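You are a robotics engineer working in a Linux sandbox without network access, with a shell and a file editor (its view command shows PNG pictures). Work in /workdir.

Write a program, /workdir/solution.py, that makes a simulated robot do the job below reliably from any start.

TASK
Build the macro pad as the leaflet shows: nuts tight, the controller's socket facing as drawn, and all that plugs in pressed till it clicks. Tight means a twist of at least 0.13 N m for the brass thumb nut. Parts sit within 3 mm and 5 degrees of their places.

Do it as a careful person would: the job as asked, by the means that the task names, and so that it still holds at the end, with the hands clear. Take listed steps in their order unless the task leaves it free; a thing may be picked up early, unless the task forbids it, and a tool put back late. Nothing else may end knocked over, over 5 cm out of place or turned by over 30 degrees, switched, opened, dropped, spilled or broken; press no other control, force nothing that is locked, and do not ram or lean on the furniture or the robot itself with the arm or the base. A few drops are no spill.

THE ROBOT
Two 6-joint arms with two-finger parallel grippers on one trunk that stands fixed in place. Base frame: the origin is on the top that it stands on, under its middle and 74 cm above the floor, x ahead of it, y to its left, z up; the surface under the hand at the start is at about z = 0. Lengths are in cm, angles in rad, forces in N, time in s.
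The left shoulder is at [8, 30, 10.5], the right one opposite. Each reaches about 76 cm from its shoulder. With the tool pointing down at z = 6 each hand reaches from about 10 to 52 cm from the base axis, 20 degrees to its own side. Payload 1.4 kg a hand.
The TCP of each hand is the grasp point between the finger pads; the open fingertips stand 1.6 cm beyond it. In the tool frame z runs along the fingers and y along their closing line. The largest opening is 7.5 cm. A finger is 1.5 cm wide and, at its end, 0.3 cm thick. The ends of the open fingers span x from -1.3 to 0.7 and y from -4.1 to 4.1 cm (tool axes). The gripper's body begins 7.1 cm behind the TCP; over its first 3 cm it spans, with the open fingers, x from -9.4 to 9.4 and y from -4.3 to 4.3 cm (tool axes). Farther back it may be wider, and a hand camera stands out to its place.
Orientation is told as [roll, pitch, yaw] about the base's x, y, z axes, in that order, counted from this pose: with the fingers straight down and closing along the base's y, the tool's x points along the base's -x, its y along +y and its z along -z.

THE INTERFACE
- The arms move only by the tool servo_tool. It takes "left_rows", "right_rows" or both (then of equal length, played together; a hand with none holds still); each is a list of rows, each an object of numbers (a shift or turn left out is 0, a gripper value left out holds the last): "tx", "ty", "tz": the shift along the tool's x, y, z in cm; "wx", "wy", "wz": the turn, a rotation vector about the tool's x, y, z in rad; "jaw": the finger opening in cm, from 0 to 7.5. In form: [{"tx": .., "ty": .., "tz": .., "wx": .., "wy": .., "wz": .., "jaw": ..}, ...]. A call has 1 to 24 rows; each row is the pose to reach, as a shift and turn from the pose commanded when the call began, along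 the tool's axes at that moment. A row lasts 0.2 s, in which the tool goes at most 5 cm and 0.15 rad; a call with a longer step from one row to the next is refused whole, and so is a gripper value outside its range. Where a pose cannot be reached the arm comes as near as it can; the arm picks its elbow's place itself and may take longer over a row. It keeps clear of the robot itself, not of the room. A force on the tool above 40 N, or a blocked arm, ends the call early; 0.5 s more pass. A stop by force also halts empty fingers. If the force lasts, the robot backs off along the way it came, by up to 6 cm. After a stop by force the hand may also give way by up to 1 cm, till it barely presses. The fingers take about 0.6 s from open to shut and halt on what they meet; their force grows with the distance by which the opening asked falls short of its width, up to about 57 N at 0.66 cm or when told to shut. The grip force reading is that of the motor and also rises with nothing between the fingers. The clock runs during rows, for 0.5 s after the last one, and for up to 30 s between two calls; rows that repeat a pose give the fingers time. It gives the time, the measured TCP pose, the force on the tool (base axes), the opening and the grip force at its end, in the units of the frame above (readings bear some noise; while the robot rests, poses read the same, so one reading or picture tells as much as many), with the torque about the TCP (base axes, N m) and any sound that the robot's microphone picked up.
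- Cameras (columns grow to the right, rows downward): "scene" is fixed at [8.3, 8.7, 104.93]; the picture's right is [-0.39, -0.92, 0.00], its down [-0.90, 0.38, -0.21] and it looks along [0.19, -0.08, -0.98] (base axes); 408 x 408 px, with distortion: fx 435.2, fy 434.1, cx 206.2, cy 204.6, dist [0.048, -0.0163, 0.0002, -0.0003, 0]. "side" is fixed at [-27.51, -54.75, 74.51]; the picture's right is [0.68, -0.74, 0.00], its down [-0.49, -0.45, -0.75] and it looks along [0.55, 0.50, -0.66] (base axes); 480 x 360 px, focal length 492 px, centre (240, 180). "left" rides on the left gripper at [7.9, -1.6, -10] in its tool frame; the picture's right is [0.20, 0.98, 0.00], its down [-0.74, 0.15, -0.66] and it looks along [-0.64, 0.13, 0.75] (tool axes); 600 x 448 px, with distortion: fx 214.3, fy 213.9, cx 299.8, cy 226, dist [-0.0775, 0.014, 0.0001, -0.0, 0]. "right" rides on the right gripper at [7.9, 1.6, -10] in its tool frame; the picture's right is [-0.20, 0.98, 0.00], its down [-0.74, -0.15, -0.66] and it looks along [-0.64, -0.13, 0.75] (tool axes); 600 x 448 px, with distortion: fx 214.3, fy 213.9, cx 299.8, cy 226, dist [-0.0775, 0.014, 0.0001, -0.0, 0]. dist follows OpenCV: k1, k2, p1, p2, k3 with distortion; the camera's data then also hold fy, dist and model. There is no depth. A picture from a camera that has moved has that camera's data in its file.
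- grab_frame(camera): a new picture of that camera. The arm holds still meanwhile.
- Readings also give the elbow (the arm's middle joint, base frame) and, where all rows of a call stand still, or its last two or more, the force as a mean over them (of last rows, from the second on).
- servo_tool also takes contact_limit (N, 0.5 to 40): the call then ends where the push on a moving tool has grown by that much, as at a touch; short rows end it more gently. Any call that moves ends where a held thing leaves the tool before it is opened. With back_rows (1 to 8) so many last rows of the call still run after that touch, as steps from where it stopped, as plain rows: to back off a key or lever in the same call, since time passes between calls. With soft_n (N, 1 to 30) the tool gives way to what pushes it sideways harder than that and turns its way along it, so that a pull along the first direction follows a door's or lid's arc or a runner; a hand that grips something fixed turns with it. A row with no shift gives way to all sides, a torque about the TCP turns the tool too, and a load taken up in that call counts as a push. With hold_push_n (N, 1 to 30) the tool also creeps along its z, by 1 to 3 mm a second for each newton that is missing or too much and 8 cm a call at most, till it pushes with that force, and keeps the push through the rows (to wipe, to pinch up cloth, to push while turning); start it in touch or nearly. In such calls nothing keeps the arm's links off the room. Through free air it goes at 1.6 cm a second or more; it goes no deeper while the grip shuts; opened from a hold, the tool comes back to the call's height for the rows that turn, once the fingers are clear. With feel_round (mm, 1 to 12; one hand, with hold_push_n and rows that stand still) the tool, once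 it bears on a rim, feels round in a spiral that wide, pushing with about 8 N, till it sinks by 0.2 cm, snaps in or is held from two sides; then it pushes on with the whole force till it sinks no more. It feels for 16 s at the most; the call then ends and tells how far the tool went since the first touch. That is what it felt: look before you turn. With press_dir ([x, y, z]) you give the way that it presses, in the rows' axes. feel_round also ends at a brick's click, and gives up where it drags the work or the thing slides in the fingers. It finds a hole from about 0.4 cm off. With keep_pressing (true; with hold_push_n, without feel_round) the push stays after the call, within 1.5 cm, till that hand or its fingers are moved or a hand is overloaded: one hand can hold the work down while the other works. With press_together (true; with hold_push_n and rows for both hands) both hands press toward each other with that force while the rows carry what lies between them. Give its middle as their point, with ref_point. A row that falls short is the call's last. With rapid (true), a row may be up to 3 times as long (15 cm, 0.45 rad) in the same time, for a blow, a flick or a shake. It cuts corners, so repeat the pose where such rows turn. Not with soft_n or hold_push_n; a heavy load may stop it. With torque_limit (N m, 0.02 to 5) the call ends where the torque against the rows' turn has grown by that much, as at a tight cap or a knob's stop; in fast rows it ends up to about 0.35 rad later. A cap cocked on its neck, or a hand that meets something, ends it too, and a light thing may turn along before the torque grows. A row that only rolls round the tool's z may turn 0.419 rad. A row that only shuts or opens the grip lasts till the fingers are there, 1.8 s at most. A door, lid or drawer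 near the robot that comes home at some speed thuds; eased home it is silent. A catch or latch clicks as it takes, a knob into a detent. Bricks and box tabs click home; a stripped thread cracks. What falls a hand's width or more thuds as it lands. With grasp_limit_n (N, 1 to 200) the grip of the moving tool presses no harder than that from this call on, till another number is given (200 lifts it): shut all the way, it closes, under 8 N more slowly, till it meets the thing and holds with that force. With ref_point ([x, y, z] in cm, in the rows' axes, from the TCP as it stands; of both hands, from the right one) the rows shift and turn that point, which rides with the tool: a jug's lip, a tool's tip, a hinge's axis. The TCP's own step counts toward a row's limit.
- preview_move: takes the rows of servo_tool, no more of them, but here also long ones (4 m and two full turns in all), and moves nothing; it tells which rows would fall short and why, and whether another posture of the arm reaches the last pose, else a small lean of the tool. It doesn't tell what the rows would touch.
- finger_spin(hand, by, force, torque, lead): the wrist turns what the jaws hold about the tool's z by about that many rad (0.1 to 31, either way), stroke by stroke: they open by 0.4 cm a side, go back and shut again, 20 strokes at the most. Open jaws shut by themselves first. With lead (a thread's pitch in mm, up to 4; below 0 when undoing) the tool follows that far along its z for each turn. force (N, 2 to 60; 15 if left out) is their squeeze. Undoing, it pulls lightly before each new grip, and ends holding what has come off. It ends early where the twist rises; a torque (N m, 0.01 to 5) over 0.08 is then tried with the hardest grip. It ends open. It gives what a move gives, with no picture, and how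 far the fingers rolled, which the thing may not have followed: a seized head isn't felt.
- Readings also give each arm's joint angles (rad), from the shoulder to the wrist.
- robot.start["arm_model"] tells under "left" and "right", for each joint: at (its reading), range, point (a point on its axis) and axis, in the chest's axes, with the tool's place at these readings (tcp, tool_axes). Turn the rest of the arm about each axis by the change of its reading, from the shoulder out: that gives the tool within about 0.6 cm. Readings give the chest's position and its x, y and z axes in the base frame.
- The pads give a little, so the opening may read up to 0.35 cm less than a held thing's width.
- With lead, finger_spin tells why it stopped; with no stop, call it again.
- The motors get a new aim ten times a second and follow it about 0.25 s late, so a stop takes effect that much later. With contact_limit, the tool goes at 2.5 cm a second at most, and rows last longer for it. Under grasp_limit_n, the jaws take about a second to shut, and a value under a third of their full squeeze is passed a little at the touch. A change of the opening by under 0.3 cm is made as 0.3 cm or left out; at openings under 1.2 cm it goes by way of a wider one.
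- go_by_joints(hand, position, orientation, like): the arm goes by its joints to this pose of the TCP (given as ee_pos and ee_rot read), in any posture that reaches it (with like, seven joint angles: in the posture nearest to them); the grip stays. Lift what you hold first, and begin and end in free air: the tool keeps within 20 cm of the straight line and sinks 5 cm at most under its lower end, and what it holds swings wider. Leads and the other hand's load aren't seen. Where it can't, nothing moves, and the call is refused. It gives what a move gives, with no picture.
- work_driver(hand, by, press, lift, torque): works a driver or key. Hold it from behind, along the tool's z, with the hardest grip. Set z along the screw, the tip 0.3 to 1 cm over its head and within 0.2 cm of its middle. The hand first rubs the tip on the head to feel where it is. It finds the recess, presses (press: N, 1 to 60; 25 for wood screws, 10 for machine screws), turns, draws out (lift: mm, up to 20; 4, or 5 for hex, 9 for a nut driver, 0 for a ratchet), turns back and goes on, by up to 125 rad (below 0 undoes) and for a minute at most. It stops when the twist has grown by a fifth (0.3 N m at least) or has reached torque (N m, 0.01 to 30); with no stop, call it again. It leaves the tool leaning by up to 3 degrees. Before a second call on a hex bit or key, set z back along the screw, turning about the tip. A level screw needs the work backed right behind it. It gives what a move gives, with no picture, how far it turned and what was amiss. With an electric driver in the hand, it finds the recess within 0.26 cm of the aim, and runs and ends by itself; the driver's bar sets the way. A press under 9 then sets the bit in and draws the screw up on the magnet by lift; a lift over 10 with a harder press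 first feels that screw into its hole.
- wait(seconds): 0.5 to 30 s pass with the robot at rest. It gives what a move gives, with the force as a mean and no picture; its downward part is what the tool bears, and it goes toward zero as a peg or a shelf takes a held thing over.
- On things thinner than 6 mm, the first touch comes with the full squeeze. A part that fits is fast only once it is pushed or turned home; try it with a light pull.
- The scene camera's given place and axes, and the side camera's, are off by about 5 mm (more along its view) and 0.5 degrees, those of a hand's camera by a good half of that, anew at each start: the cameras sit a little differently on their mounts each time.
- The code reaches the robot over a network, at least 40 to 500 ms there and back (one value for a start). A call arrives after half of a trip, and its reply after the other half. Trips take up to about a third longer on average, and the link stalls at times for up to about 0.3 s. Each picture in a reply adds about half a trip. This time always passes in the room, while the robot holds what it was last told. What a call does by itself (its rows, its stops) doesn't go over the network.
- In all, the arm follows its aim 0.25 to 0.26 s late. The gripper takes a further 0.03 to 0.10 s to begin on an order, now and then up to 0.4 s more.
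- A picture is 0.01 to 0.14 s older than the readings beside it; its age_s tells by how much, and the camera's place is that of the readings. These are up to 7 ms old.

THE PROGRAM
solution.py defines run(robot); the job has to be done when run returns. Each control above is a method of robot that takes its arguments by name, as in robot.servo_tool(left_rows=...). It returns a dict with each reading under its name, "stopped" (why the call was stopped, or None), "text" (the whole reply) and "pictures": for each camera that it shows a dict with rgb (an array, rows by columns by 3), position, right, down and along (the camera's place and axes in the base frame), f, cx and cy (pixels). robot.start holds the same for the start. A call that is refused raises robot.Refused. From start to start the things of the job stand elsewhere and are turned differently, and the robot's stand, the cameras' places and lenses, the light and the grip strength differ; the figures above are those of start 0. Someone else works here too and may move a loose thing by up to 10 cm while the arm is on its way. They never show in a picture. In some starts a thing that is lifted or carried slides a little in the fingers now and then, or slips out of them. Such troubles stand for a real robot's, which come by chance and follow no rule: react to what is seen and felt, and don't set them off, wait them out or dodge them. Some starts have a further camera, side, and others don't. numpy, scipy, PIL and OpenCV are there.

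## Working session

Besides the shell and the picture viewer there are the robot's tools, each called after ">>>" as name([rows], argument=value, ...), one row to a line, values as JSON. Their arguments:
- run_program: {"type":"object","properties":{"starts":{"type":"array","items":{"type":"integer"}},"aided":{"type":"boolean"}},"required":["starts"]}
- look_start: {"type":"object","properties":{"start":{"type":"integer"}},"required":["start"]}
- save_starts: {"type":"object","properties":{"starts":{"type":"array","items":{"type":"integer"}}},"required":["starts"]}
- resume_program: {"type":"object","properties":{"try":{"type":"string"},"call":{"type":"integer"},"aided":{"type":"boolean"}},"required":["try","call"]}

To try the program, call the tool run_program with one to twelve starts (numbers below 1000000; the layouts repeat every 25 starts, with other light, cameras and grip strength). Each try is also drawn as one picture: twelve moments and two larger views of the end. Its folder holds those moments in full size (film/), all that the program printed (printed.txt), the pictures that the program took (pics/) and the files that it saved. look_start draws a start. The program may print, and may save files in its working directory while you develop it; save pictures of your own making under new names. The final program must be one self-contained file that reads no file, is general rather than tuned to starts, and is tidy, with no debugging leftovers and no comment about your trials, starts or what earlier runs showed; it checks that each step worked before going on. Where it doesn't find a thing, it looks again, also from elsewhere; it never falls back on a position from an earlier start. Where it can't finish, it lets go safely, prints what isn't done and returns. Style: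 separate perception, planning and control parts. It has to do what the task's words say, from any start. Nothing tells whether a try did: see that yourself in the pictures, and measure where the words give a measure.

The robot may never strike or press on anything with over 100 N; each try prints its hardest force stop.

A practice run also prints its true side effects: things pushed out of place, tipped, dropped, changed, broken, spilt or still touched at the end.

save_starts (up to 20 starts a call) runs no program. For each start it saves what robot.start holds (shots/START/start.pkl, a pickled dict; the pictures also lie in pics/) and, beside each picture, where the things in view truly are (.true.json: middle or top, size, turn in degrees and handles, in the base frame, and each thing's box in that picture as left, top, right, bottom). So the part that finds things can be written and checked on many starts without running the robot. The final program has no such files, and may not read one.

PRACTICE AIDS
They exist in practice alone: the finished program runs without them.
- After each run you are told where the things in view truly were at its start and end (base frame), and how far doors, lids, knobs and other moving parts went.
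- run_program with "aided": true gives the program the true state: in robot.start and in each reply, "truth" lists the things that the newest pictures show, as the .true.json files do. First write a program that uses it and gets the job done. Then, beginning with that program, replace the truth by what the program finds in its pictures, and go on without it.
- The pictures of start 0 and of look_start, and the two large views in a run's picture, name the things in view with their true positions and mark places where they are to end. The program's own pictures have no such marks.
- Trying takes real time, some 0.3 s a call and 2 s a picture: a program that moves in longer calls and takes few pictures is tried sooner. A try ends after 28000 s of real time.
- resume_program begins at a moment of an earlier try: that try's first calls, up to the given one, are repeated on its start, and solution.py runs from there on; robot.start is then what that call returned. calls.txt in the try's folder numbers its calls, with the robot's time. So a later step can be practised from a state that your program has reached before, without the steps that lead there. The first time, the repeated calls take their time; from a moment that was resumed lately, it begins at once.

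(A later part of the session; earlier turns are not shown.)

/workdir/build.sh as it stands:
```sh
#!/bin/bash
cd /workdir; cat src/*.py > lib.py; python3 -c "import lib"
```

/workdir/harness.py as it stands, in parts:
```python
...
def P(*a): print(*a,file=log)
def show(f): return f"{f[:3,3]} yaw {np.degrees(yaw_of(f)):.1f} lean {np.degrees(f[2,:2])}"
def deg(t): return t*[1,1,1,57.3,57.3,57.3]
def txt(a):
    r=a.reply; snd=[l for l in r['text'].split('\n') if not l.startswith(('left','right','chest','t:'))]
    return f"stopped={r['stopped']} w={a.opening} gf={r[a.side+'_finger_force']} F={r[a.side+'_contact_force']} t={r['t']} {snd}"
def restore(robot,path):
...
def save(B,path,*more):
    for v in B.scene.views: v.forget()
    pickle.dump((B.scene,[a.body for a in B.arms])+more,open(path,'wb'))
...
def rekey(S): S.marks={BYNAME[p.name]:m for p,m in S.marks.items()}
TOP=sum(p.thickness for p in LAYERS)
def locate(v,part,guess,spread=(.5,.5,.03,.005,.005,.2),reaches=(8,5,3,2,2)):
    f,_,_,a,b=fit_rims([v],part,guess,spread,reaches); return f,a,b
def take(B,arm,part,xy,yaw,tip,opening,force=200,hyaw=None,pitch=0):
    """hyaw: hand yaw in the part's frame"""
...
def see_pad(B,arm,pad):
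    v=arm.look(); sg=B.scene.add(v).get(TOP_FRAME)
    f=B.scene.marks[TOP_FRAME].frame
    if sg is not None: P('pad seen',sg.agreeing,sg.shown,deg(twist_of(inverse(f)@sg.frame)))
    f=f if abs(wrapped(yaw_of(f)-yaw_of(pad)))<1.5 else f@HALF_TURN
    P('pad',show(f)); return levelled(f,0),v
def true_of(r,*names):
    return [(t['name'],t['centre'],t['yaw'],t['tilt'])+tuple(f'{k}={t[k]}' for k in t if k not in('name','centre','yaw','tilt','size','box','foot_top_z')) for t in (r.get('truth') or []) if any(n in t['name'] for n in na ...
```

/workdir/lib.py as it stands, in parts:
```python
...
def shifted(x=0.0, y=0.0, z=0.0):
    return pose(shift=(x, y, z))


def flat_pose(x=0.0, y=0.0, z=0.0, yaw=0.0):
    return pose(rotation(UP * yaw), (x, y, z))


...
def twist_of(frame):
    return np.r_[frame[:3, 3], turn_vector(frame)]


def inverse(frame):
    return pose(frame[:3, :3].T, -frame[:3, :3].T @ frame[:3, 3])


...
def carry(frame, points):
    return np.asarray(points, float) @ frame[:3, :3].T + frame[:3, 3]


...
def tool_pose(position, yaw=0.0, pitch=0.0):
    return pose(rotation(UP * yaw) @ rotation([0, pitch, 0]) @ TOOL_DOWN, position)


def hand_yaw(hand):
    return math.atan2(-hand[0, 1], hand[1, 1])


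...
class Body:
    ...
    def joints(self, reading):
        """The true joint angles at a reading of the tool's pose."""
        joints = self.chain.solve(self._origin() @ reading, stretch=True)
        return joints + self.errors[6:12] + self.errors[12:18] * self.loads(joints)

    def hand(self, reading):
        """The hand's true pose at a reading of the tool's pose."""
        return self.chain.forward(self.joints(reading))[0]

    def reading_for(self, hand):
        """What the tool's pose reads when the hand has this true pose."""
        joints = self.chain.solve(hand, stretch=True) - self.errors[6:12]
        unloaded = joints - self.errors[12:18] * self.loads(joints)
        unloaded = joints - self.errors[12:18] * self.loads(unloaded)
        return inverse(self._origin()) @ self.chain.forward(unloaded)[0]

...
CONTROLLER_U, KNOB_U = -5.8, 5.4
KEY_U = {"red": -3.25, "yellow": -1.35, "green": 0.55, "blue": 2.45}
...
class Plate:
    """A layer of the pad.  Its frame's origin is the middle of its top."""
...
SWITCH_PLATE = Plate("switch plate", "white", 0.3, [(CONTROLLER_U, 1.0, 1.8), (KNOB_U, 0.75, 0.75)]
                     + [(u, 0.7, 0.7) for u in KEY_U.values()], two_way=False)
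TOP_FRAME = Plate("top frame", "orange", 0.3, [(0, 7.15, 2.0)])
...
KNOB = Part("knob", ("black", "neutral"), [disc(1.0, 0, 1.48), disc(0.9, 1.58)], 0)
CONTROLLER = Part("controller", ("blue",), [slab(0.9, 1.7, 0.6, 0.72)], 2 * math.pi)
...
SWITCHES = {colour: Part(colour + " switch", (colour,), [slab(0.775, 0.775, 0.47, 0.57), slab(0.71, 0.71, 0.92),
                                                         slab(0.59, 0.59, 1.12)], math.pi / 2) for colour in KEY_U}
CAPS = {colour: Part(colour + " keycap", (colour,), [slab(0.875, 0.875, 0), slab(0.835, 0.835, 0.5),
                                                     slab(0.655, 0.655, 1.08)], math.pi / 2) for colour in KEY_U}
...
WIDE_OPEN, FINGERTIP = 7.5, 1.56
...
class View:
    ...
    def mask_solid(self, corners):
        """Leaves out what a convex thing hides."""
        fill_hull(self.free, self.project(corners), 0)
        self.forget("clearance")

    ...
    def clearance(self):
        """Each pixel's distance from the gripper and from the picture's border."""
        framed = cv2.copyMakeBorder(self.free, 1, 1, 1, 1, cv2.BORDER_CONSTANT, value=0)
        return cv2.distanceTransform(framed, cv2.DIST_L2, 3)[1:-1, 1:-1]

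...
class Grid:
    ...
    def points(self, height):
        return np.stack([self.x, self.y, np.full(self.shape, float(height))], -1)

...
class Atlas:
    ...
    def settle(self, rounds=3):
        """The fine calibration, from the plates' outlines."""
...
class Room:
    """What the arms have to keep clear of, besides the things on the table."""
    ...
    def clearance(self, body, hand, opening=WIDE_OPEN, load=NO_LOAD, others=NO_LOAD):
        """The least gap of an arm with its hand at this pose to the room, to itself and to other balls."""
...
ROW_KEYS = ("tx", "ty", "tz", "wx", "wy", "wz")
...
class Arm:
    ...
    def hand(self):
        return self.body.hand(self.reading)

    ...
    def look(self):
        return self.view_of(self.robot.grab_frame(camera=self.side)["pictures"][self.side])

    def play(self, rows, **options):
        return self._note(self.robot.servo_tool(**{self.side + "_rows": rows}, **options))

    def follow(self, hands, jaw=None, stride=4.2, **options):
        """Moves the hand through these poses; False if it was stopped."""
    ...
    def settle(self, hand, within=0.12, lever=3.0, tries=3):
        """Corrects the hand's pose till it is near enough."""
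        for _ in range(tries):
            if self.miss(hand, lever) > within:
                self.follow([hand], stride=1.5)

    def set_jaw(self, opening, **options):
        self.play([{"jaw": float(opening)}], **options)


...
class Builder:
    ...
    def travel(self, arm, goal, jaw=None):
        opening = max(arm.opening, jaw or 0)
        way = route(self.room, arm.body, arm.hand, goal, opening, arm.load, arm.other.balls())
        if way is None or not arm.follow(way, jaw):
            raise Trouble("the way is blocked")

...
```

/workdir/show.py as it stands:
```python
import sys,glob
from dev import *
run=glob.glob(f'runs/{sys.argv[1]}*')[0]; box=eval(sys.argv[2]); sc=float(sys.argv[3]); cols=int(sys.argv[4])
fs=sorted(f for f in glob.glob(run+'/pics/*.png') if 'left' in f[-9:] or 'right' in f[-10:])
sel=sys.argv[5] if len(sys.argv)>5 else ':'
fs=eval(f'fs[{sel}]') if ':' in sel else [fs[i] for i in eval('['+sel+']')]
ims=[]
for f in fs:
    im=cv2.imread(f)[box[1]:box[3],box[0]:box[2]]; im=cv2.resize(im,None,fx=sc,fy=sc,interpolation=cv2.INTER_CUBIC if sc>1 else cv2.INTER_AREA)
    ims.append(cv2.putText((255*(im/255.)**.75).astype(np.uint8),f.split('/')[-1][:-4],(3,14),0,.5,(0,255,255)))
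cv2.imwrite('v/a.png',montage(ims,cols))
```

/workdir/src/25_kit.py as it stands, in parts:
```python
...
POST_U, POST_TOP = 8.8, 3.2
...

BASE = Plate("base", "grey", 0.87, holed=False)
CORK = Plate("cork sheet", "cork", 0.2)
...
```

>>> resume_program(try="014_start12", call=149, aided=true)

```text
start 12: the program ran to its end; ended at 575 s after 12 calls; force stops 0; side effects: pad board is still touched; picture: runs/015_start12/film.png
truly, at the start (base frame, cm): macro pad base middle [23.3, -21.1, 1.6], turned -94.0 degrees; cork sheet middle [37.9, -17.9, 1.3], turned -94.0 degrees; green circuit board middle [20.6, -40.8, 1.1], turned -15.0 degrees; white spacer middle [39.6, -41.5, 1.3], turned -90.0 degrees; macro pad switch plate middle [25.9, 5.5, 1.4], turned -93.0 degrees; orange top frame middle [39.0, 4.8, 1.4], turned -94.0 degrees; brass thumb nut middle [33.3, -52.8, 0.7], turned -49.0 degrees; brass thumb nut middle [53.6, 3.1, 0.7], turned -166.0 degrees; blue controller board middle [31.1, -14.9, 0.6], turned -28.0 degrees; small display middle [10.3, 2.8, 0.5], turned -77.0 degrees; red key switch middle [6.6, -16.7, 0.8], turned 135.0 degrees; green key switch middle [46.6, -0.2, 0.8], turned -54.0 degrees; blue key switch middle [29.2, -50.3, 0.8], turned 29.0 degrees; red keycap middle [31.2, -23.3, 0.6], turned 169.0 degrees; yellow keycap middle [49.8, 4.0, 0.6], turned -80.0 degrees; green keycap middle [12.0, -7.8, 0.6], turned 2.0 degrees
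truly, at the end (base frame, cm): macro pad base middle [23.0, -21.1, 1.6], turned -96.0 degrees; cork sheet middle [23.0, -21.1, 1.0], turned -96.0 degrees; green circuit board middle [23.1, -21.1, 2.1], turned 84.0 degrees; white spacer middle [23.0, -21.0, 1.4], turned -96.0 degrees; macro pad switch plate middle [23.0, -21.0, 1.6], turned 84.0 degrees; orange top frame middle [23.0, -21.1, 1.9], turned -96.0 degrees; brass thumb nut middle [24.0, -12.3, 2.8], turned 136.0 degrees; brass thumb nut middle [53.6, 3.1, 0.7], turned -166.0 degrees; blue controller board middle [31.1, -14.9, 0.6], turned -28.0 degrees; small display middle [10.3, 2.8, 0.5], turned -77.0 degrees; red key switch middle [6.6, -16.7, 0.8], turned 135.0 degrees; yellow key switch middle [22.6, -49.5, 0.8], turned -178.0 degrees; green key switch middle [46.6, -0.2, 0.8], turned -54.0 degrees; blue key switch middle [29.2, -50.3, 0.8], turned 29.0 degrees; red keycap middle [31.2, -23.3, 0.6], turned 169.0 degrees; yellow keycap middle [49.8, 4.0, 0.6], turned -80.0 degrees
```

```bash
cd /workdir && cut -c1-600 runs/015_start12/log.txt
```

```text
dict_keys(['stopped', 'text', 'taken', 'truth', 'pictures'])
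[{'name': 'macro pad base', 'centre': [23.3, -21.1, 1.6], 'size': [20.0, 5.6, 3.2], 'yaw': -94.0, 'tilt': 0, 'foot_top_z': [0.0, 3.2]}, {'name': 'cork sheet', 'centre': [23.3, -21.1, 1.0], 'size': [20.0, 5.6, 0.2], 'yaw': -94.0, 'tilt': 0, 'foot_top_z': [0.9, 1.1]}, {'name': 'green circuit board', 'centre': [23.3, -21.1, 2.1], 'size': [20.0, 5.6, 2.1], 'yaw': 86.0, 'tilt': 0, 'foot_top_z': [1.1, 3.2]}, {'name': 'white spacer', 'centre': [23.3, -21.1, 1.3], 'size': [20.0, 5.6, 0.2], 'yaw': -94.0, 'tilt': 0, 'foot_top_z': [1.2, 1.4]}, {'name': 'macro pad switch plate', 'centre': [23.3, -21.1, 1.
spin [ 8.38 -0.34  1.83] stopped=None w=7.51 gf=0.2 F=[-0.4, 0.6, 0.3] t=397.6 ['fingers rolled: 6.283', 'strokes: 3'] [0.01, 0.05, 0.0] 210.04179191589355
[('macro pad base', [23.3, -21.1, 1.6], -94.0, 0), ('brass thumb nut', [24.0, -12.3, 2.9], -130.0, 0), ('brass thumb nut', [53.6, 3.1, 0.7], -166.0, 0)]
spin [ 9.14 -0.16  1.77] stopped=None w=7.51 gf=0.0 F=[0.0, -0.4, 0.0] t=475.7 ['fingers rolled: 4.311', 'strokes: 4'] [-0.03, 0.01, 0.0] 294.1142771244049
[('macro pad base', [23.3, -21.1, 1.6], -95.0, 0), ('brass thumb nut', [24.0, -12.3, 2.9], -54.0, 0), ('brass thumb nut', [53.6, 3.1, 0.7], -166.0, 0)]
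spin [ 9.74 -0.51  1.82] stopped=None w=7.47 gf=0.1 F=[0.5, 1.6, 0.9] t=546.5 ['fingers rolled: 3.107', 'strokes: 4'] [-0.07, 0.03, -0.02] 258.3252704143524
[('macro pad base', [23.2, -21.1, 1.6], -94.0, 0), ('brass thumb nut', [23.9, -12.3, 2.8], 137.0, 0), ('brass thumb nut', [53.6, 3.1, 0.7], -166.0, 0)]
spin [ 8.51 -0.22  1.47] stopped=the twist at the wrist rose to the torque asked for w=4.66 gf=0.0 F=[0.2, -0.4, -1.3] t=561.6 ['fingers rolled: 0.0', 'strokes: 2', 'stopped: the twist at the wrist rose to the torque asked for'] [-0.02, -0.05, 0.05] 86.58132314682007
[('macro pad base', [23.1, -21.1, 1.6], -95.0, 0), ('brass thumb nut', [23.9, -12.3, 2.8], 136.0, 0), ('brass thumb nut', [53.6, 3.1, 0.7], -166.0, 0)]
spin [ 8.51 -0.15  1.49] stopped=the twist at the wrist rose to the torque asked for w=4.59 gf=0.0 F=[-0.5, 0.0, 0.0] t=575.2 ['fingers rolled: 0.0', 'strokes: 2', 'stopped: the twist at the wrist rose to the torque asked for'] [-0.02, -0.03, 0.03] 74.49538946151733
[('macro pad base', [23.0, -21.1, 1.6], -96.0, 0), ('brass thumb nut', [24.0, -12.3, 2.8], 136.0, 0), ('brass thumb nut', [53.6, 3.1, 0.7], -166.0, 0)]
```

```bash
cd /workdir && sed -i 's/Plate("base", "grey", 0.87,/Plate("base", "grey", 0.89,/' src/25_kit.py && ./build.sh
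cat > solution.py <<'E'
import sys; sys.path.insert(0,'/workdir')
from harness import *
def run(robot):
    B,pad,held=restore(robot,'/workdir/runs/014_start12/s.pkl'); rekey(B.scene); arm=B.right
    def where(): return carry(inverse(pad),carry(arm.hand,[0,0,FINGERTIP])), round(arm.body.joints(arm.reading)[5],2)
    def log(s): P(s,where(),txt(arm),arm.reply['right_torque'],[t[1:3] for t in true_of(arm.reply,'nut','base') if t[1][0]<40],round(time.time()-t0))
    t0=time.time(); robot.grab_frame(camera='right')
    arm.play([{}]*3,hold_push_n=4); log('push')
    c=carry(pad,[POST_U,0,0]); bearing=math.atan2(c[1]+30,c[0]-6)
    def at(yaw,tip): return tool_pose([c[0],c[1],tip+FINGERTIP],yaw)
    def rows(hands,jaws): return [dict(zip(ROW_KEYS,twist_of(inverse(arm.reading)@arm.body.reading_for(h)).tolist()),**({} if j is None else {'jaw':j})) for h,j in zip(hands,jaws)]
    tip=where()[0][2]; y=hand_yaw(arm.hand)
    arm.play(rows([at(a,tip) for a in np.linspace(y,bearing-1.6,14)[1:]],[None]*13),hold_push_n=4); log('first')
    arm.set_jaw(3.2); log('open')
    for k in range(12):
        y=hand_yaw(arm.hand); n=math.ceil((bearing+1.5-y)/.38)
        # rotation vectors wrap at pi: keep each call under that
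        arm.play(rows([at(a,2.65) for a in np.linspace(y,bearing+1.5,n+1)[1:]],[3.2]*n),rapid=True); log('back')
        y=hand_yaw(arm.hand)
        hs=[at(bearing+1.5,2.65)]*3+[at(a,2.62) for a in np.linspace(bearing+1.5,bearing-1.55,10)[1:]]
        arm.play(rows(hs,[1.55]*len(hs)),rapid=True,torque_limit=.07); log('turn')
        stop=arm.reply['stopped']
        arm.set_jaw(3.2)
        if stop: break
    save(B,'s.pkl',pad,held)
E
```

```text
(no output)
```

>>> resume_program(try="014_start12", call=145, aided=true)

```text
start 12: the program ran to its end; ended at 280 s after 41 calls; force stops 0; side effects: none; picture: runs/016_start12/film.png
truly, at the start (base frame, cm): macro pad base middle [23.3, -21.1, 1.6], turned -94.0 degrees; cork sheet middle [37.9, -17.9, 1.3], turned -94.0 degrees; green circuit board middle [20.6, -40.8, 1.1], turned -15.0 degrees; white spacer middle [39.6, -41.5, 1.3], turned -90.0 degrees; macro pad switch plate middle [25.9, 5.5, 1.4], turned -93.0 degrees; orange top frame middle [39.0, 4.8, 1.4], turned -94.0 degrees; brass thumb nut middle [33.3, -52.8, 0.7], turned -49.0 degrees; brass thumb nut middle [53.6, 3.1, 0.7], turned -166.0 degrees; blue controller board middle [31.1, -14.9, 0.6], turned -28.0 degrees; small display middle [10.3, 2.8, 0.5], turned -77.0 degrees; red key switch middle [6.6, -16.7, 0.8], turned 135.0 degrees; green key switch middle [46.6, -0.2, 0.8], turned -54.0 degrees; blue key switch middle [29.2, -50.3, 0.8], turned 29.0 degrees; red keycap middle [31.2, -23.3, 0.6], turned 169.0 degrees; yellow keycap middle [49.8, 4.0, 0.6], turned -80.0 degrees; green keycap middle [12.0, -7.8, 0.6], turned 2.0 degrees
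truly, at the end (base frame, cm): macro pad base middle [23.2, -21.0, 1.6], turned -94.0 degrees; cork sheet middle [23.2, -21.0, 1.0], turned -94.0 degrees; green circuit board middle [23.2, -21.0, 2.1], turned 86.0 degrees; white spacer middle [23.2, -21.0, 1.4], turned -93.0 degrees; macro pad switch plate middle [23.2, -21.0, 1.6], turned 86.0 degrees; orange top frame middle [23.2, -21.0, 1.9], turned -94.0 degrees; brass thumb nut middle [23.8, -12.2, 2.7], turned -16.0 degrees; brass thumb nut middle [53.6, 3.1, 0.7], turned -166.0 degrees; blue controller board middle [31.1, -14.9, 0.6], turned -28.0 degrees; small display middle [10.3, 2.8, 0.5], turned -77.0 degrees; red key switch middle [6.6, -16.7, 0.8], turned 135.0 degrees; yellow key switch middle [22.6, -49.5, 0.8], turned -178.0 degrees; green key switch middle [46.6, -0.2, 0.8], turned -54.0 degrees; blue key switch middle [29.2, -50.3, 0.8], turned 29.0 degrees; red keycap middle [31.2, -23.3, 0.6], turned 169.0 degrees; yellow keycap middle [49.8, 4.0, 0.6], turned -80.0 degrees
```

```bash
cd /workdir && sed 's/array//g; s/np.float64//g' runs/016_start12/log.txt | cut -c1-330
```

```text
push (([8.73, 0.16, 2.91]), (0.0)) stopped=None w=1.66 gf=55.3 F=[0.1, 1.0, 4.8] t=196.4 [] [0.01, 0.12, -0.01] [([23.3, -21.1, 1.6], -94.0), ([23.9, -12.3, 3.2], -44.0)] 10
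first (([8.9 , 0.16, 2.87]), (1.41)) stopped=None w=1.66 gf=56.1 F=[1.6, -0.3, 3.8] t=199.7 [] [0.1, -0.09, 0.07] [([23.3, -21.1, 1.6], -94.0), ([23.9, -12.3, 3.2], -135.0)] 31
open (([8.87, 0.13, 2.77]), (1.41)) stopped=None w=3.18 gf=0.0 F=[0.6, 0.0, 0.7] t=200.7 [] [0.02, 0.06, 0.01] [([23.3, -21.1, 1.6], -94.0), ([23.9, -12.3, 3.2], -135.0)] 35
back (([ 8.62, -0.3 ,  2.22]), (-1.32)) stopped=None w=3.18 gf=0.1 F=[1.6, 1.2, 0.1] t=203.1 [] [-0.01, 0.05, -0.03] [([23.3, -21.1, 1.6], -94.0), ([23.9, -12.3, 3.2], -135.0)] 38
turn (([8.86, 0.29, 2.29]), (1.37)) stopped=None w=1.7 gf=7.9 F=[1.3, 1.3, -0.5] t=206.2 [] [0.02, 0.01, 0.02] [([23.2, -21.1, 1.6], -93.0), ([23.7, -12.3, 3.1], 63.0)] 58
back (([ 8.64, -0.24,  2.95]), (-1.33)) stopped=None w=3.22 gf=0.0 F=[0.0, -0.4, -0.5] t=209.5 [] [0.01, -0.04, -0.02] [([23.2, -21.1, 1.6], -93.0), ([23.7, -12.3, 3.1], 63.0)] 65
turn (([9.06, 0.47, 2.87]), (1.38)) stopped=None w=1.74 gf=12.0 F=[0.3, -0.2, 1.9] t=212.9 [] [-0.01, -0.02, 0.03] [([23.2, -21.1, 1.6], -94.0), ([23.7, -12.3, 3.1], -112.0)] 84
back (([ 8.56, -0.29,  2.38]), (-1.32)) stopped=None w=3.22 gf=0.0 F=[0.0, 0.2, 1.3] t=216.1 [] [0.0, 0.0, -0.02] [([23.2, -21.1, 1.6], -94.0), ([23.7, -12.3, 3.1], -110.0)] 91
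turn (([9.03, 0.32, 2.44]), (1.37)) stopped=None w=1.74 gf=12.2 F=[-0.5, 0.7, -0.8] t=219.6 [] [0.09, 0.07, 0.05] [([23.3, -21.1, 1.6], -94.0), ([24.0, -12.3, 3.1], 79.0)] 113
back (([ 8.63, -0.36,  3.  ]), (-1.32)) stopped=None w=3.15 gf=0.1 F=[1.4, 1.8, 0.7] t=222.8 [] [-0.03, 0.04, -0.03] [([23.3, -21.1, 1.6], -95.0), ([24.0, -12.3, 3.0], 79.0)] 120
turn (([8.96, 0.08, 2.85]), (1.37)) stopped=None w=1.7 gf=9.5 F=[0.9, 0.3, 2.8] t=226.2 [] [0.04, -0.05, 0.06] [([23.3, -21.1, 1.6], -95.0), ([24.0, -12.3, 3.0], -88.0)] 139
back (([ 8.6 , -0.04,  2.32]), (-1.32)) stopped=None w=3.22 gf=0.1 F=[0.9, 2.1, 1.1] t=229.6 [] [-0.01, 0.07, -0.04] [([23.3, -21.1, 1.6], -95.0), ([24.0, -12.3, 3.0], -88.0)] 147
turn (([8.89, 0.17, 2.31]), (1.38)) stopped=None w=1.7 gf=11.1 F=[0.4, 1.2, 0.2] t=232.6 [] [0.02, -0.06, 0.08] [([23.2, -21.0, 1.6], -94.0), ([23.8, -12.3, 3.0], 96.0)] 165
back (([ 8.82, -0.13,  2.76]), (-1.33)) stopped=None w=3.22 gf=0.0 F=[1.4, 2.3, 0.3] t=236.0 [] [0.03, 0.05, -0.08] [([23.3, -21.0, 1.6], -94.0), ([23.9, -12.3, 3.0], 97.0)] 173
turn (([8.9 , 0.14, 2.72]), (1.37)) stopped=None w=1.74 gf=12.0 F=[1.1, 1.4, 2.4] t=239.0 [] [-0.03, 0.01, 0.09] [([23.3, -21.0, 1.6], -94.0), ([23.9, -12.3, 2.9], -76.0)] 191
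back (([ 8.67, -0.1 ,  2.57]), (-1.32)) stopped=None w=3.22 gf=0.0 F=[1.8, 1.1, -1.5] t=242.3 [] [0.05, 0.04, -0.06] [([23.3, -21.0, 1.6], -94.0), ([23.9, -12.3, 2.9], -76.0)] 199
turn (([8.81, 0.18, 2.52]), (1.37)) stopped=None w=1.7 gf=10.2 F=[-2.0, -0.2, 0.1] t=245.8 [] [0.03, -0.04, 0.07] [([23.2, -21.0, 1.6], -94.0), ([23.9, -12.3, 2.9], 121.0)] 224
back (([ 8.79, -0.19,  2.85]), (-1.32)) stopped=None w=3.22 gf=0.0 F=[0.3, -0.2, -0.5] t=248.9 [] [-0.01, 0.01, -0.01] [([23.2, -21.0, 1.6], -94.0), ([23.9, -12.3, 2.9], 121.0)] 232
turn (([8.96, 0.19, 2.72]), (1.36)) stopped=None w=1.7 gf=10.9 F=[0.0, 1.0, 2.6] t=252.0 [] [-0.05, 0.03, 0.06] [([23.3, -21.0, 1.6], -94.0), ([23.9, -12.2, 2.9], -53.0)] 252
back (([ 8.75, -0.19,  2.51]), (-1.33)) stopped=None w=3.22 gf=0.1 F=[0.5, 1.1, 0.7] t=255.2 [] [0.0, 0.03, -0.05] [([23.3, -21.0, 1.6], -94.0), ([23.9, -12.2, 2.9], -53.0)] 258
turn (([9.  , 0.28, 2.51]), (1.38)) stopped=None w=1.74 gf=12.5 F=[1.8, 1.7, -0.5] t=258.3 [] [-0.05, 0.06, 0.07] [([23.2, -21.0, 1.6], -94.0), ([23.8, -12.2, 2.8], 134.0)] 279
back (([ 8.67, -0.25,  2.81]), (-1.33)) stopped=None w=3.22 gf=0.2 F=[-0.6, 0.1, 0.2] t=261.7 [] [0.03, 0.0, -0.01] [([23.2, -21.0, 1.6], -94.0), ([23.8, -12.2, 2.8], 134.0)] 287
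turn (([9.02, 0.27, 2.78]), (1.37)) stopped=None w=1.7 gf=10.5 F=[1.0, 2.3, 0.6] t=264.7 [] [-0.06, 0.06, 0.02] [([23.2, -21.0, 1.6], -94.0), ([23.8, -12.2, 2.8], -29.0)] 308
back (([ 8.51, -0.28,  2.55]), (-1.33)) stopped=None w=3.22 gf=0.0 F=[-0.6, -1.4, -0.3] t=267.9 [] [0.04, 0.0, -0.03] [([23.2, -21.0, 1.6], -94.0), ([23.8, -12.2, 2.8], -29.0)] 315
turn (([9.13, 0.47, 2.52]), (1.38)) stopped=None w=1.74 gf=12.3 F=[1.1, 1.8, 0.8] t=271.3 [] [0.02, 0.06, 0.03] [([23.2, -21.0, 1.6], -94.0), ([23.8, -12.2, 2.7], 156.0)] 338
back (([ 8.66, -0.38,  2.69]), (-1.33)) stopped=None w=3.22 gf=0.1 F=[1.8, 1.3, -0.6] t=274.9 [] [0.02, 0.05, -0.05] [([23.2, -21.0, 1.6], -94.0), ([23.8, -12.2, 2.7], 157.0)] 346
turn (([9.13, 0.53, 2.66]), (1.37)) stopped=None w=1.74 gf=11.7 F=[-0.8, 1.3, -1.1] t=278.5 [] [0.05, 0.02, 0.04] [([23.2, -21.0, 1.6], -94.0), ([23.8, -12.2, 2.7], -16.0)] 369
```

```bash
cd /workdir && cat > solution.py <<'E'
import sys; sys.path.insert(0,'/workdir')
from harness import *
def run(robot):
    B,pad,held=restore(robot,'/workdir/runs/016_start12/s.pkl'); rekey(B.scene); arm=B.right
    def where(): return carry(inverse(pad),carry(arm.hand,[0,0,FINGERTIP])), round(arm.body.joints(arm.reading)[5],2)
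    def log(s): P(s,where(),txt(arm),arm.reply['right_torque'],[t[1:3] for t in true_of(arm.reply,'nut','base') if t[1][0]<40],round(time.time()-t0))
    t0=time.time(); pad,v=see_pad(B,arm,pad)
    c=carry(pad,[POST_U,0,0]); bearing=math.atan2(c[1]+30,c[0]-6)
    def at(yaw,tip): return tool_pose([c[0],c[1],tip+FINGERTIP],yaw)
    def rows(hands,jaws): return [dict(zip(ROW_KEYS,twist_of(inverse(arm.reading)@arm.body.reading_for(h)).tolist()),**({} if j is None else {'jaw':j})) for h,j in zip(hands,jaws)]
    def back(to=1.5):
        y=hand_yaw(arm.hand); n=math.ceil((bearing+to-y)/.38)
        arm.play(rows([at(a,2.6) for a in np.linspace(y,bearing+to,n+1)[1:]],[3.2]*n),rapid=True); arm.settle(at(bearing+to,2.6)); log('back')
    for k in range(4):
        back()
        hs=[at(bearing+1.5,2.6)]*3+[at(a,2.6) for a in np.linspace(bearing+1.5,bearing-1.55,10)[1:]]
        arm.play(rows(hs,[1.55]*len(hs)),rapid=True,torque_limit=.07); log('turn')
        stop=arm.reply['stopped']
        arm.set_jaw(3.2)
        if stop: break
    back(1.0)
    for lim in (.1,.16,.22,.3):
        arm.set_jaw(0); log('grip')
        y=hand_yaw(arm.hand); p=arm.hand[:3,3]
        arm.play(rows([tool_pose(p,y-.05*i) for i in range(1,13)],[None]*12),torque_limit=lim); log(f'tight {lim}')
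        arm.set_jaw(3.2); log('open')
    save(B,'s.pkl',pad,held)
E
```

```text
(no output)
```

>>> resume_program(try="016_start12", call=186, aided=true)

```text
start 12: the program ran to its end; ended at 331 s after 31 calls; force stops 0; side effects: none; picture: runs/017_start12/film.png
truly, at the start (base frame, cm): macro pad base middle [23.3, -21.1, 1.6], turned -94.0 degrees; cork sheet middle [37.9, -17.9, 1.3], turned -94.0 degrees; green circuit board middle [20.6, -40.8, 1.1], turned -15.0 degrees; white spacer middle [39.6, -41.5, 1.3], turned -90.0 degrees; macro pad switch plate middle [25.9, 5.5, 1.4], turned -93.0 degrees; orange top frame middle [39.0, 4.8, 1.4], turned -94.0 degrees; brass thumb nut middle [33.3, -52.8, 0.7], turned -49.0 degrees; brass thumb nut middle [53.6, 3.1, 0.7], turned -166.0 degrees; blue controller board middle [31.1, -14.9, 0.6], turned -28.0 degrees; small display middle [10.3, 2.8, 0.5], turned -77.0 degrees; red key switch middle [6.6, -16.7, 0.8], turned 135.0 degrees; green key switch middle [46.6, -0.2, 0.8], turned -54.0 degrees; blue key switch middle [29.2, -50.3, 0.8], turned 29.0 degrees; red keycap middle [31.2, -23.3, 0.6], turned 169.0 degrees; yellow keycap middle [49.8, 4.0, 0.6], turned -80.0 degrees; green keycap middle [12.0, -7.8, 0.6], turned 2.0 degrees
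truly, at the end (base frame, cm): macro pad base middle [23.2, -21.0, 1.6], turned -94.0 degrees; cork sheet middle [23.2, -21.0, 1.0], turned -94.0 degrees; green circuit board middle [23.3, -20.9, 2.1], turned 86.0 degrees; white spacer middle [23.2, -21.0, 1.4], turned -94.0 degrees; macro pad switch plate middle [23.2, -21.0, 1.6], turned 86.0 degrees; orange top frame middle [23.2, -21.0, 1.9], turned -94.0 degrees; brass thumb nut middle [23.8, -12.2, 2.7], turned -89.0 degrees; brass thumb nut middle [53.6, 3.1, 0.7], turned -166.0 degrees; blue controller board middle [31.1, -14.9, 0.6], turned -28.0 degrees; small display middle [10.3, 2.8, 0.5], turned -77.0 degrees; red key switch middle [6.6, -16.7, 0.8], turned 135.0 degrees; green key switch middle [46.6, -0.2, 0.8], turned -54.0 degrees; blue key switch middle [29.2, -50.3, 0.8], turned 29.0 degrees; red keycap middle [31.2, -23.3, 0.6], turned 169.0 degrees; yellow keycap middle [49.8, 4.0, 0.6], turned -80.0 degrees; green keycap middle [12.0, -7.8, 0.6], turned 2.0 degrees
```

```bash
cd /workdir && sed 's/array//g; s/np.float64//g' runs/017_start12/log.txt | cut -c1-330
```

```text
pad seen 126 136 [ 0.04 -0.02  0.01 -0.42  0.2   0.32]
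pad [ 23.38 -21.05   2.03] yaw 85.7 lean [ 0.04 -0.09]
back (([ 8.79, -0.07,  2.59]), (-1.33)) stopped=None w=3.26 gf=0.0 F=[1.1, 0.3, 0.1] t=284.2 [] [-0.03, -0.02, 0.03] [([23.2, -21.0, 1.6], -94.0), ([23.8, -12.2, 2.7], -16.0)] 5
turn (([8.89, 0.22, 2.64]), (1.36)) stopped=None w=1.7 gf=12.9 F=[0.4, 1.0, 0.2] t=287.6 [] [0.06, -0.02, 0.09] [([23.2, -21.0, 1.6], -94.0), ([23.8, -12.2, 2.7], -54.0)] 18
back (([8.82, 0.06, 2.56]), (-1.33)) stopped=None w=3.18 gf=0.0 F=[1.3, 0.6, 0.6] t=291.9 [] [-0.02, 0.04, -0.03] [([23.2, -21.0, 1.6], -94.0), ([23.8, -12.2, 2.7], -54.0)] 26
turn (([8.88, 0.15, 2.66]), (1.37)) stopped=None w=1.7 gf=14.3 F=[1.2, 1.8, -0.4] t=296.6 [] [-0.1, 0.04, 0.01] [([23.2, -21.0, 1.6], -94.0), ([23.8, -12.2, 2.7], -58.0)] 42
back (([8.71, 0.01, 2.59]), (-1.33)) stopped=None w=3.18 gf=0.2 F=[-1.3, -1.4, -0.1] t=300.8 [] [0.02, -0.02, 0.0] [([23.2, -21.0, 1.6], -94.0), ([23.8, -12.2, 2.7], -58.0)] 49
turn (([8.91, 0.17, 2.56]), (1.37)) stopped=None w=1.7 gf=14.5 F=[2.7, 1.1, 1.2] t=304.2 [] [0.03, 0.04, 0.05] [([23.2, -21.0, 1.6], -94.0), ([23.8, -12.2, 2.7], -59.0)] 61
back (([8.83, 0.09, 2.58]), (-1.33)) stopped=None w=3.18 gf=0.0 F=[0.7, -0.5, 0.1] t=308.7 [] [-0.04, -0.02, 0.05] [([23.2, -21.0, 1.6], -94.0), ([23.8, -12.2, 2.7], -59.0)] 70
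turn (([8.9 , 0.15, 2.62]), (0.05)) stopped=stopped in row 9 (right hand): the torque grew by the amount asked; the commanded pose is now the measured one w=1.7 gf=15.4 F=[-1.6, -1.4, -0.2] t=311.8 ['stopped in row 9 (right hand): the torque grew by the amount asked; the commanded pose is now the measured one'] [-0.02, -0.02, -0
back (([ 8.84, -0.02,  2.54]), (-0.86)) stopped=None w=3.18 gf=0.1 F=[1.3, 0.6, 0.3] t=314.1 [] [0.03, 0.0, 0.0] [([23.2, -21.0, 1.6], -94.0), ([23.8, -12.2, 2.7], -59.0)] 84
grip (([8.74, 0.05, 2.58]), (-0.87)) stopped=None w=1.66 gf=55.7 F=[1.9, 1.4, 0.3] t=315.1 [] [0.03, 0.12, 0.03] [([23.2, -21.0, 1.6], -94.0), ([23.8, -12.2, 2.7], -59.0)] 88
tight 0.1 (([8.73, 0.08, 2.58]), (-0.84)) stopped=stopped in row 3 (right hand): the torque grew by the amount asked; the commanded pose is now the measured one w=1.66 gf=56.1 F=[-0.5, -1.3, 0.2] t=316.1 ['stopped in row 3 (right hand): the torque grew by the amount asked; the commanded pose is now the measured one'] [-0.02, -0.
open (([8.75, 0.08, 2.58]), (-0.84)) stopped=None w=3.26 gf=0.0 F=[0.8, 0.3, 0.0] t=317.2 [] [0.0, -0.01, -0.03] [([23.2, -21.0, 1.6], -94.0), ([23.8, -12.2, 2.7], -62.0)] 95
grip (([8.74, 0.08, 2.58]), (-0.84)) stopped=None w=1.66 gf=55.8 F=[-0.9, -0.1, 0.0] t=318.3 [] [0.0, -0.11, 0.02] [([23.2, -21.0, 1.6], -94.0), ([23.8, -12.2, 2.7], -62.0)] 98
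tight 0.16 (([8.71, 0.07, 2.59]), (-0.71)) stopped=stopped in row 5 (right hand): the torque grew by the amount asked; the commanded pose is now the measured one w=1.66 gf=55.8 F=[1.1, -0.5, 0.3] t=320.6 ['stopped in row 5 (right hand): the torque grew by the amount asked; the commanded pose is now the measured one'] [-0.01, -0.
open (([8.72, 0.08, 2.59]), (-0.71)) stopped=None w=3.26 gf=0.1 F=[0.4, -0.8, 0.1] t=321.6 [] [0.01, 0.02, 0.0] [([23.2, -21.0, 1.6], -94.0), ([23.8, -12.2, 2.7], -70.0)] 110
grip (([8.71, 0.06, 2.59]), (-0.71)) stopped=None w=1.66 gf=56.2 F=[0.2, -0.2, 0.4] t=322.7 [] [-0.03, -0.06, 0.02] [([23.2, -21.0, 1.6], -94.0), ([23.8, -12.2, 2.7], -70.0)] 113
tight 0.22 (([8.74, 0.1 , 2.57]), (-0.52)) stopped=stopped in row 6 (right hand): the torque grew by the amount asked; the commanded pose is now the measured one w=1.66 gf=56.3 F=[-0.1, 0.8, 0.9] t=325.5 ['stopped in row 6 (right hand): the torque grew by the amount asked; the commanded pose is now the measured one'] [0.1, -0.02
open (([8.74, 0.12, 2.57]), (-0.52)) stopped=None w=3.26 gf=0.1 F=[0.4, 0.4, 0.4] t=326.5 [] [-0.01, 0.02, -0.01] [([23.2, -21.0, 1.6], -94.0), ([23.8, -12.2, 2.7], -82.0)] 129
grip (([8.74, 0.12, 2.57]), (-0.52)) stopped=None w=1.66 gf=56.0 F=[-0.4, -0.2, -0.5] t=327.6 [] [-0.04, -0.11, 0.02] [([23.2, -21.0, 1.6], -94.0), ([23.8, -12.2, 2.7], -82.0)] 132
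tight 0.3 (([8.78, 0.12, 2.57]), (-0.4)) stopped=stopped in row 5 (right hand): the torque grew by the amount asked; the commanded pose is now the measured one w=1.66 gf=55.9 F=[0.0, 0.2, -0.4] t=329.9 ['stopped in row 5 (right hand): the torque grew by the amount asked; the commanded pose is now the measured one'] [-0.04, -0.04
open (([8.76, 0.14, 2.57]), (-0.4)) stopped=None w=3.26 gf=0.0 F=[0.9, 0.3, 0.0] t=330.9 [] [0.02, 0.01, 0.01] [([23.2, -21.0, 1.6], -94.0), ([23.8, -12.2, 2.7], -89.0)] 145
```

```bash
cd /workdir
cat >> harness.py <<'E'
HOLES=Plate("holes","white",.3,SWITCH_PLATE.windows,two_way=False,holed=False)
_k=(np.abs(HOLES.points[:,0])<7.2)&(np.abs(HOLES.points[:,1])<2.2)
HOLES.points,HOLES.normals,HOLES.vague=HOLES.points[_k],HOLES.normals[_k],HOLES.vague[_k]
def insert(B,arm,part,held,pad,seat,turn,top,push,log,off=(0,0),**kw):
    """top: height of what stands in the way"""
    def goal(p,z): return shifted(z=z)@p@seat@flat_pose(*off,0,turn)@inverse(held)
    up=top-seat[2,3]
    B.travel(arm,goal(pad,up+2)); arm.follow([goal(pad,up+.7)],stride=1)
    pad,v=see_pad(B,arm,pad)
    f3,a,b=locate(v,part,v.hand@held,(.2,.05,.05,.02,.02,.02),(3,2,2)); P('in hand',a,b,deg(twist_of(inverse(v.hand@held)@f3)),'in tool',held[:3,3])
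    v.mask_solid(carry(f3,part.corners))
    for pl,z in ((TOP_FRAME,TOP),(HOLES,TOP-.3)):
        f,a,b=locate(v,pl,pad@shifted(z=z),(.2,.2,.05,.003,.003,.01),(4,3,2,2)); P(pl.name,a,b,deg(twist_of(inverse(pad@seat)@f@shifted(z=-z)@seat)))
    pad=f@shifted(z=-z)
    def where(): return deg(twist_of(inverse(pad@seat@flat_pose(yaw=turn))@arm.hand@held))
    arm.settle(goal(pad,up+.25),.08); log('above',where())
    arm.play([{}]*3,hold_push_n=4); log('touch',where())
    arm.play([{}]*3,hold_push_n=push,**kw); log('push',where())
    arm.look()
    return pad
E
cat > solution.py <<'E'
import sys; sys.path.insert(0,'/workdir')
from harness import *
def run(robot):
    B,pad,held=restore(robot,'/workdir/runs/017_start12/s.pkl'); rekey(B.scene); arm=B.right; B.room.leaflets=[(45.5,-50,-6)]
    t0=time.time(); name=''
    def log(s,w=None): P(s,w,txt(arm),[t[1:4] for t in true_of(arm.reply,name,'circuit')],round(time.time()-t0))
    def leave(opening):
        arm.set_jaw(opening); log('open'); arm.follow([shifted(z=3)@arm.hand]); log('up'); arm.look()
    name='controller'
    held=take(B,arm,CONTROLLER,(31.1,-14.9),np.radians(-28),.4,4.8,hyaw=math.pi/2)
    pad=insert(B,arm,CONTROLLER,held,pad,shifted(CONTROLLER_U,0,1.25),0,2.1,20,log); leave(4.4)
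    save(B,'s1.pkl',pad,held)
    name='red key switch'
    held=take(B,arm,SWITCHES['red'],(6.6,-16.7),np.radians(45),.62,3,hyaw=0)
    pad=insert(B,arm,SWITCHES['red'],held,pad,shifted(KEY_U['red'],0,1.25),0,2.1,20,log); leave(2.6)
    name='red keycap'
    held=take(B,arm,CAPS['red'],(31.2,-23.3),np.radians(-11),.2,3.2,hyaw=0)
    pad=insert(B,arm,CAPS['red'],held,pad,shifted(KEY_U['red'],0,2.3),0,2.8,20,log); leave(2.8)
    name='knob'
    held=take(B,arm,KNOB,(32.5,-.6),np.radians(45),.5,3.4,hyaw=0)
    pad=insert(B,arm,KNOB,held,pad,shifted(KNOB_U,0,2.2),0,3.25,20,log); leave(3)
    save(B,'s.pkl',pad,held)
E
```

```text
(no output)
```

>>> resume_program(try="017_start12", call=217, aided=true)

```text
start 12: the program crashed; ended at 339 s after 10 calls; force stops 0; side effects: pad controller is still touched; picture: runs/018_start12/film.png
truly, at the start (base frame, cm): macro pad base middle [23.3, -21.1, 1.6], turned -94.0 degrees; cork sheet middle [37.9, -17.9, 1.3], turned -94.0 degrees; green circuit board middle [20.6, -40.8, 1.1], turned -15.0 degrees; white spacer middle [39.6, -41.5, 1.3], turned -90.0 degrees; macro pad switch plate middle [25.9, 5.5, 1.4], turned -93.0 degrees; orange top frame middle [39.0, 4.8, 1.4], turned -94.0 degrees; brass thumb nut middle [33.3, -52.8, 0.7], turned -49.0 degrees; brass thumb nut middle [53.6, 3.1, 0.7], turned -166.0 degrees; blue controller board middle [31.1, -14.9, 0.6], turned -28.0 degrees; small display middle [10.3, 2.8, 0.5], turned -77.0 degrees; red key switch middle [6.6, -16.7, 0.8], turned 135.0 degrees; green key switch middle [46.6, -0.2, 0.8], turned -54.0 degrees; blue key switch middle [29.2, -50.3, 0.8], turned 29.0 degrees; red keycap middle [31.2, -23.3, 0.6], turned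 169.0 degrees; yellow keycap middle [49.8, 4.0, 0.6], turned -80.0 degrees; green keycap middle [12.0, -7.8, 0.6], turned 2.0 degrees
truly, at the end (base frame, cm): macro pad base middle [23.2, -21.0, 1.6], turned -94.0 degrees; cork sheet middle [23.2, -21.0, 1.0], turned -94.0 degrees; green circuit board middle [23.3, -20.9, 2.1], turned 86.0 degrees; white spacer middle [23.2, -21.0, 1.4], turned -94.0 degrees; macro pad switch plate middle [23.2, -21.0, 1.6], turned 86.0 degrees; orange top frame middle [23.2, -21.0, 1.9], turned -94.0 degrees; brass thumb nut middle [23.8, -12.2, 2.7], turned -89.0 degrees; brass thumb nut middle [53.6, 3.1, 0.7], turned -166.0 degrees; blue controller board middle [31.2, -14.9, 3.3], turned -28.0 degrees; small display middle [10.3, 2.8, 0.5], turned -77.0 degrees; red key switch middle [6.6, -16.7, 0.8], turned 135.0 degrees; green key switch middle [46.6, -0.2, 0.8], turned -54.0 degrees; blue key switch middle [29.2, -50.3, 0.8], turned 29.0 degrees; red keycap middle [31.2, -23.3, 0.6], turned 169.0 degrees; yellow keycap middle [49.8, 4.0, 0.6], turned -80.0 degrees; green keycap middle [12.0, -7.8, 0.6], turned 2.0 degrees
Traceback (most recent call last):
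  File "solution.py", line 11, in run
    pad=insert(B,arm,CONTROLLER,held,pad,shifted(CONTROLLER_U,0,1.25),0,2.1,20,log); leave(4.4)
  File "/workdir/harness.py", line 60, in insert
    B.travel(arm,goal(pad,up+2)); arm.follow([goal(pad,up+.7)],stride=1)
    ~~~~~~~~^^^^^^^^^^^^^^^^^^^^
  File "/workdir/lib.py", line 1315, in travel
    raise Trouble("the way is blocked")
lib.Trouble: the way is blocked
```

```bash
cd /workdir && sed 's/array//g; s/np.float64//g' runs/018_start12/log.txt | cut -c1-330
```

```text
controller seen 37 40 [ 31.23 -14.95  -0.01] yaw -28.4 lean [ 0.   -0.05]
down stopped=None w=4.85 gf=0.1 F=[-0.1, -0.4, 0.3] t=336.8 [] [-0.1   0.04  0.02 -0.2  -0.16 -0.17]
close look 36 40 [-0.08  0.11  0.   -0.01 -0.01  0.34]
grip stopped=None w=1.7 gf=55.8 F=[0.2, -0.5, 0.3] t=338.0 [] [-0.06  0.04  0.19 -0.2   0.12  0.13]
lifted stopped=None w=1.7 gf=55.9 F=[1.7, 1.2, -0.9] t=339.2 []
held [ 0.05 -0.04  0.19 -0.2   0.11  0.47]
in hand 13 17 [ 0.01 -0.01  0.   -0.02 -0.02  0.66]
```

```bash
cd /workdir && sed -i 's/hyaw=math.pi\/2)/hyaw=0)/' solution.py && cat > t.py <<'E'
from lib import *
from dev import *
S,bodies,pad,_=pickle.load(open('runs/017_start12/s.pkl','rb')); R=Room(S); R.leaflets=[(45.5,-50,-6)]
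for p,y in (((31.1,-14.9),-28),((6.6,-16.7),45),((31.2,-23.3),-11),((32.5,-.6),45),((23,-27),86),((23.5,-15.7),86)):
    print([round(R.clearance(bodies[0],tool_pose([*p,z],np.radians(y)),4.8),1) for z in (2,6.5,8.6)])
E
python3 t.py
```

```text
[np.float64(8.6), np.float64(10.7), np.float64(11.7)]
[np.float64(3.0), np.float64(4.0), np.float64(4.5)]
[np.float64(8.6), np.float64(10.7), np.float64(11.2)]
[np.float64(9.9), np.float64(11.8), np.float64(11.8)]
[np.float64(6.4), np.float64(6.3), np.float64(6.7)]
[np.float64(8.9), np.float64(9.5), np.float64(9.7)]
```

>>> resume_program(try="017_start12", call=217, aided=true)

```text
start 12: the program ran to its end; ended at 419 s after 88 calls; force stops 0; side effects: none; picture: runs/019_start12/film.png
truly, at the start (base frame, cm): macro pad base middle [23.3, -21.1, 1.6], turned -94.0 degrees; cork sheet middle [37.9, -17.9, 1.3], turned -94.0 degrees; green circuit board middle [20.6, -40.8, 1.1], turned -15.0 degrees; white spacer middle [39.6, -41.5, 1.3], turned -90.0 degrees; macro pad switch plate middle [25.9, 5.5, 1.4], turned -93.0 degrees; orange top frame middle [39.0, 4.8, 1.4], turned -94.0 degrees; brass thumb nut middle [33.3, -52.8, 0.7], turned -49.0 degrees; brass thumb nut middle [53.6, 3.1, 0.7], turned -166.0 degrees; blue controller board middle [31.1, -14.9, 0.6], turned -28.0 degrees; small display middle [10.3, 2.8, 0.5], turned -77.0 degrees; red key switch middle [6.6, -16.7, 0.8], turned 135.0 degrees; green key switch middle [46.6, -0.2, 0.8], turned -54.0 degrees; blue key switch middle [29.2, -50.3, 0.8], turned 29.0 degrees; red keycap middle [31.2, -23.3, 0.6], turned 169.0 degrees; yellow keycap middle [49.8, 4.0, 0.6], turned -80.0 degrees; green keycap middle [12.0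, -7.8, 0.6], turned 2.0 degrees
truly, at the end (base frame, cm): macro pad base middle [23.2, -21.0, 1.6], turned -94.0 degrees; cork sheet middle [23.2, -21.0, 1.0], turned -94.0 degrees; green circuit board middle [23.3, -20.9, 2.1], turned 86.0 degrees; white spacer middle [23.2, -21.0, 1.4], turned -94.0 degrees; macro pad switch plate middle [23.2, -21.0, 1.6], turned 86.0 degrees; orange top frame middle [23.2, -21.0, 1.9], turned -94.0 degrees; brass thumb nut middle [23.8, -12.2, 2.7], turned -89.0 degrees; brass thumb nut middle [53.6, 3.1, 0.7], turned -166.0 degrees; blue controller board middle [22.3, -27.1, 2.3], turned 87.0 degrees; small display middle [10.3, 2.8, 0.5], turned -77.0 degrees; red key switch middle [23.2, -23.2, 2.5], turned 164.0 degrees; green key switch middle [46.6, -0.2, 0.8], turned -54.0 degrees; blue key switch middle [29.2, -50.3, 0.8], turned 29.0 degrees; red keycap middle [23.5, -22.1, 2.6], turned 163.0 degrees; yellow keycap middle [49.8, 4.0, 0.6], turned -80.0 degrees; green keycap middle [12.0, -7.8, 0.6], turned 2.0 degrees
```

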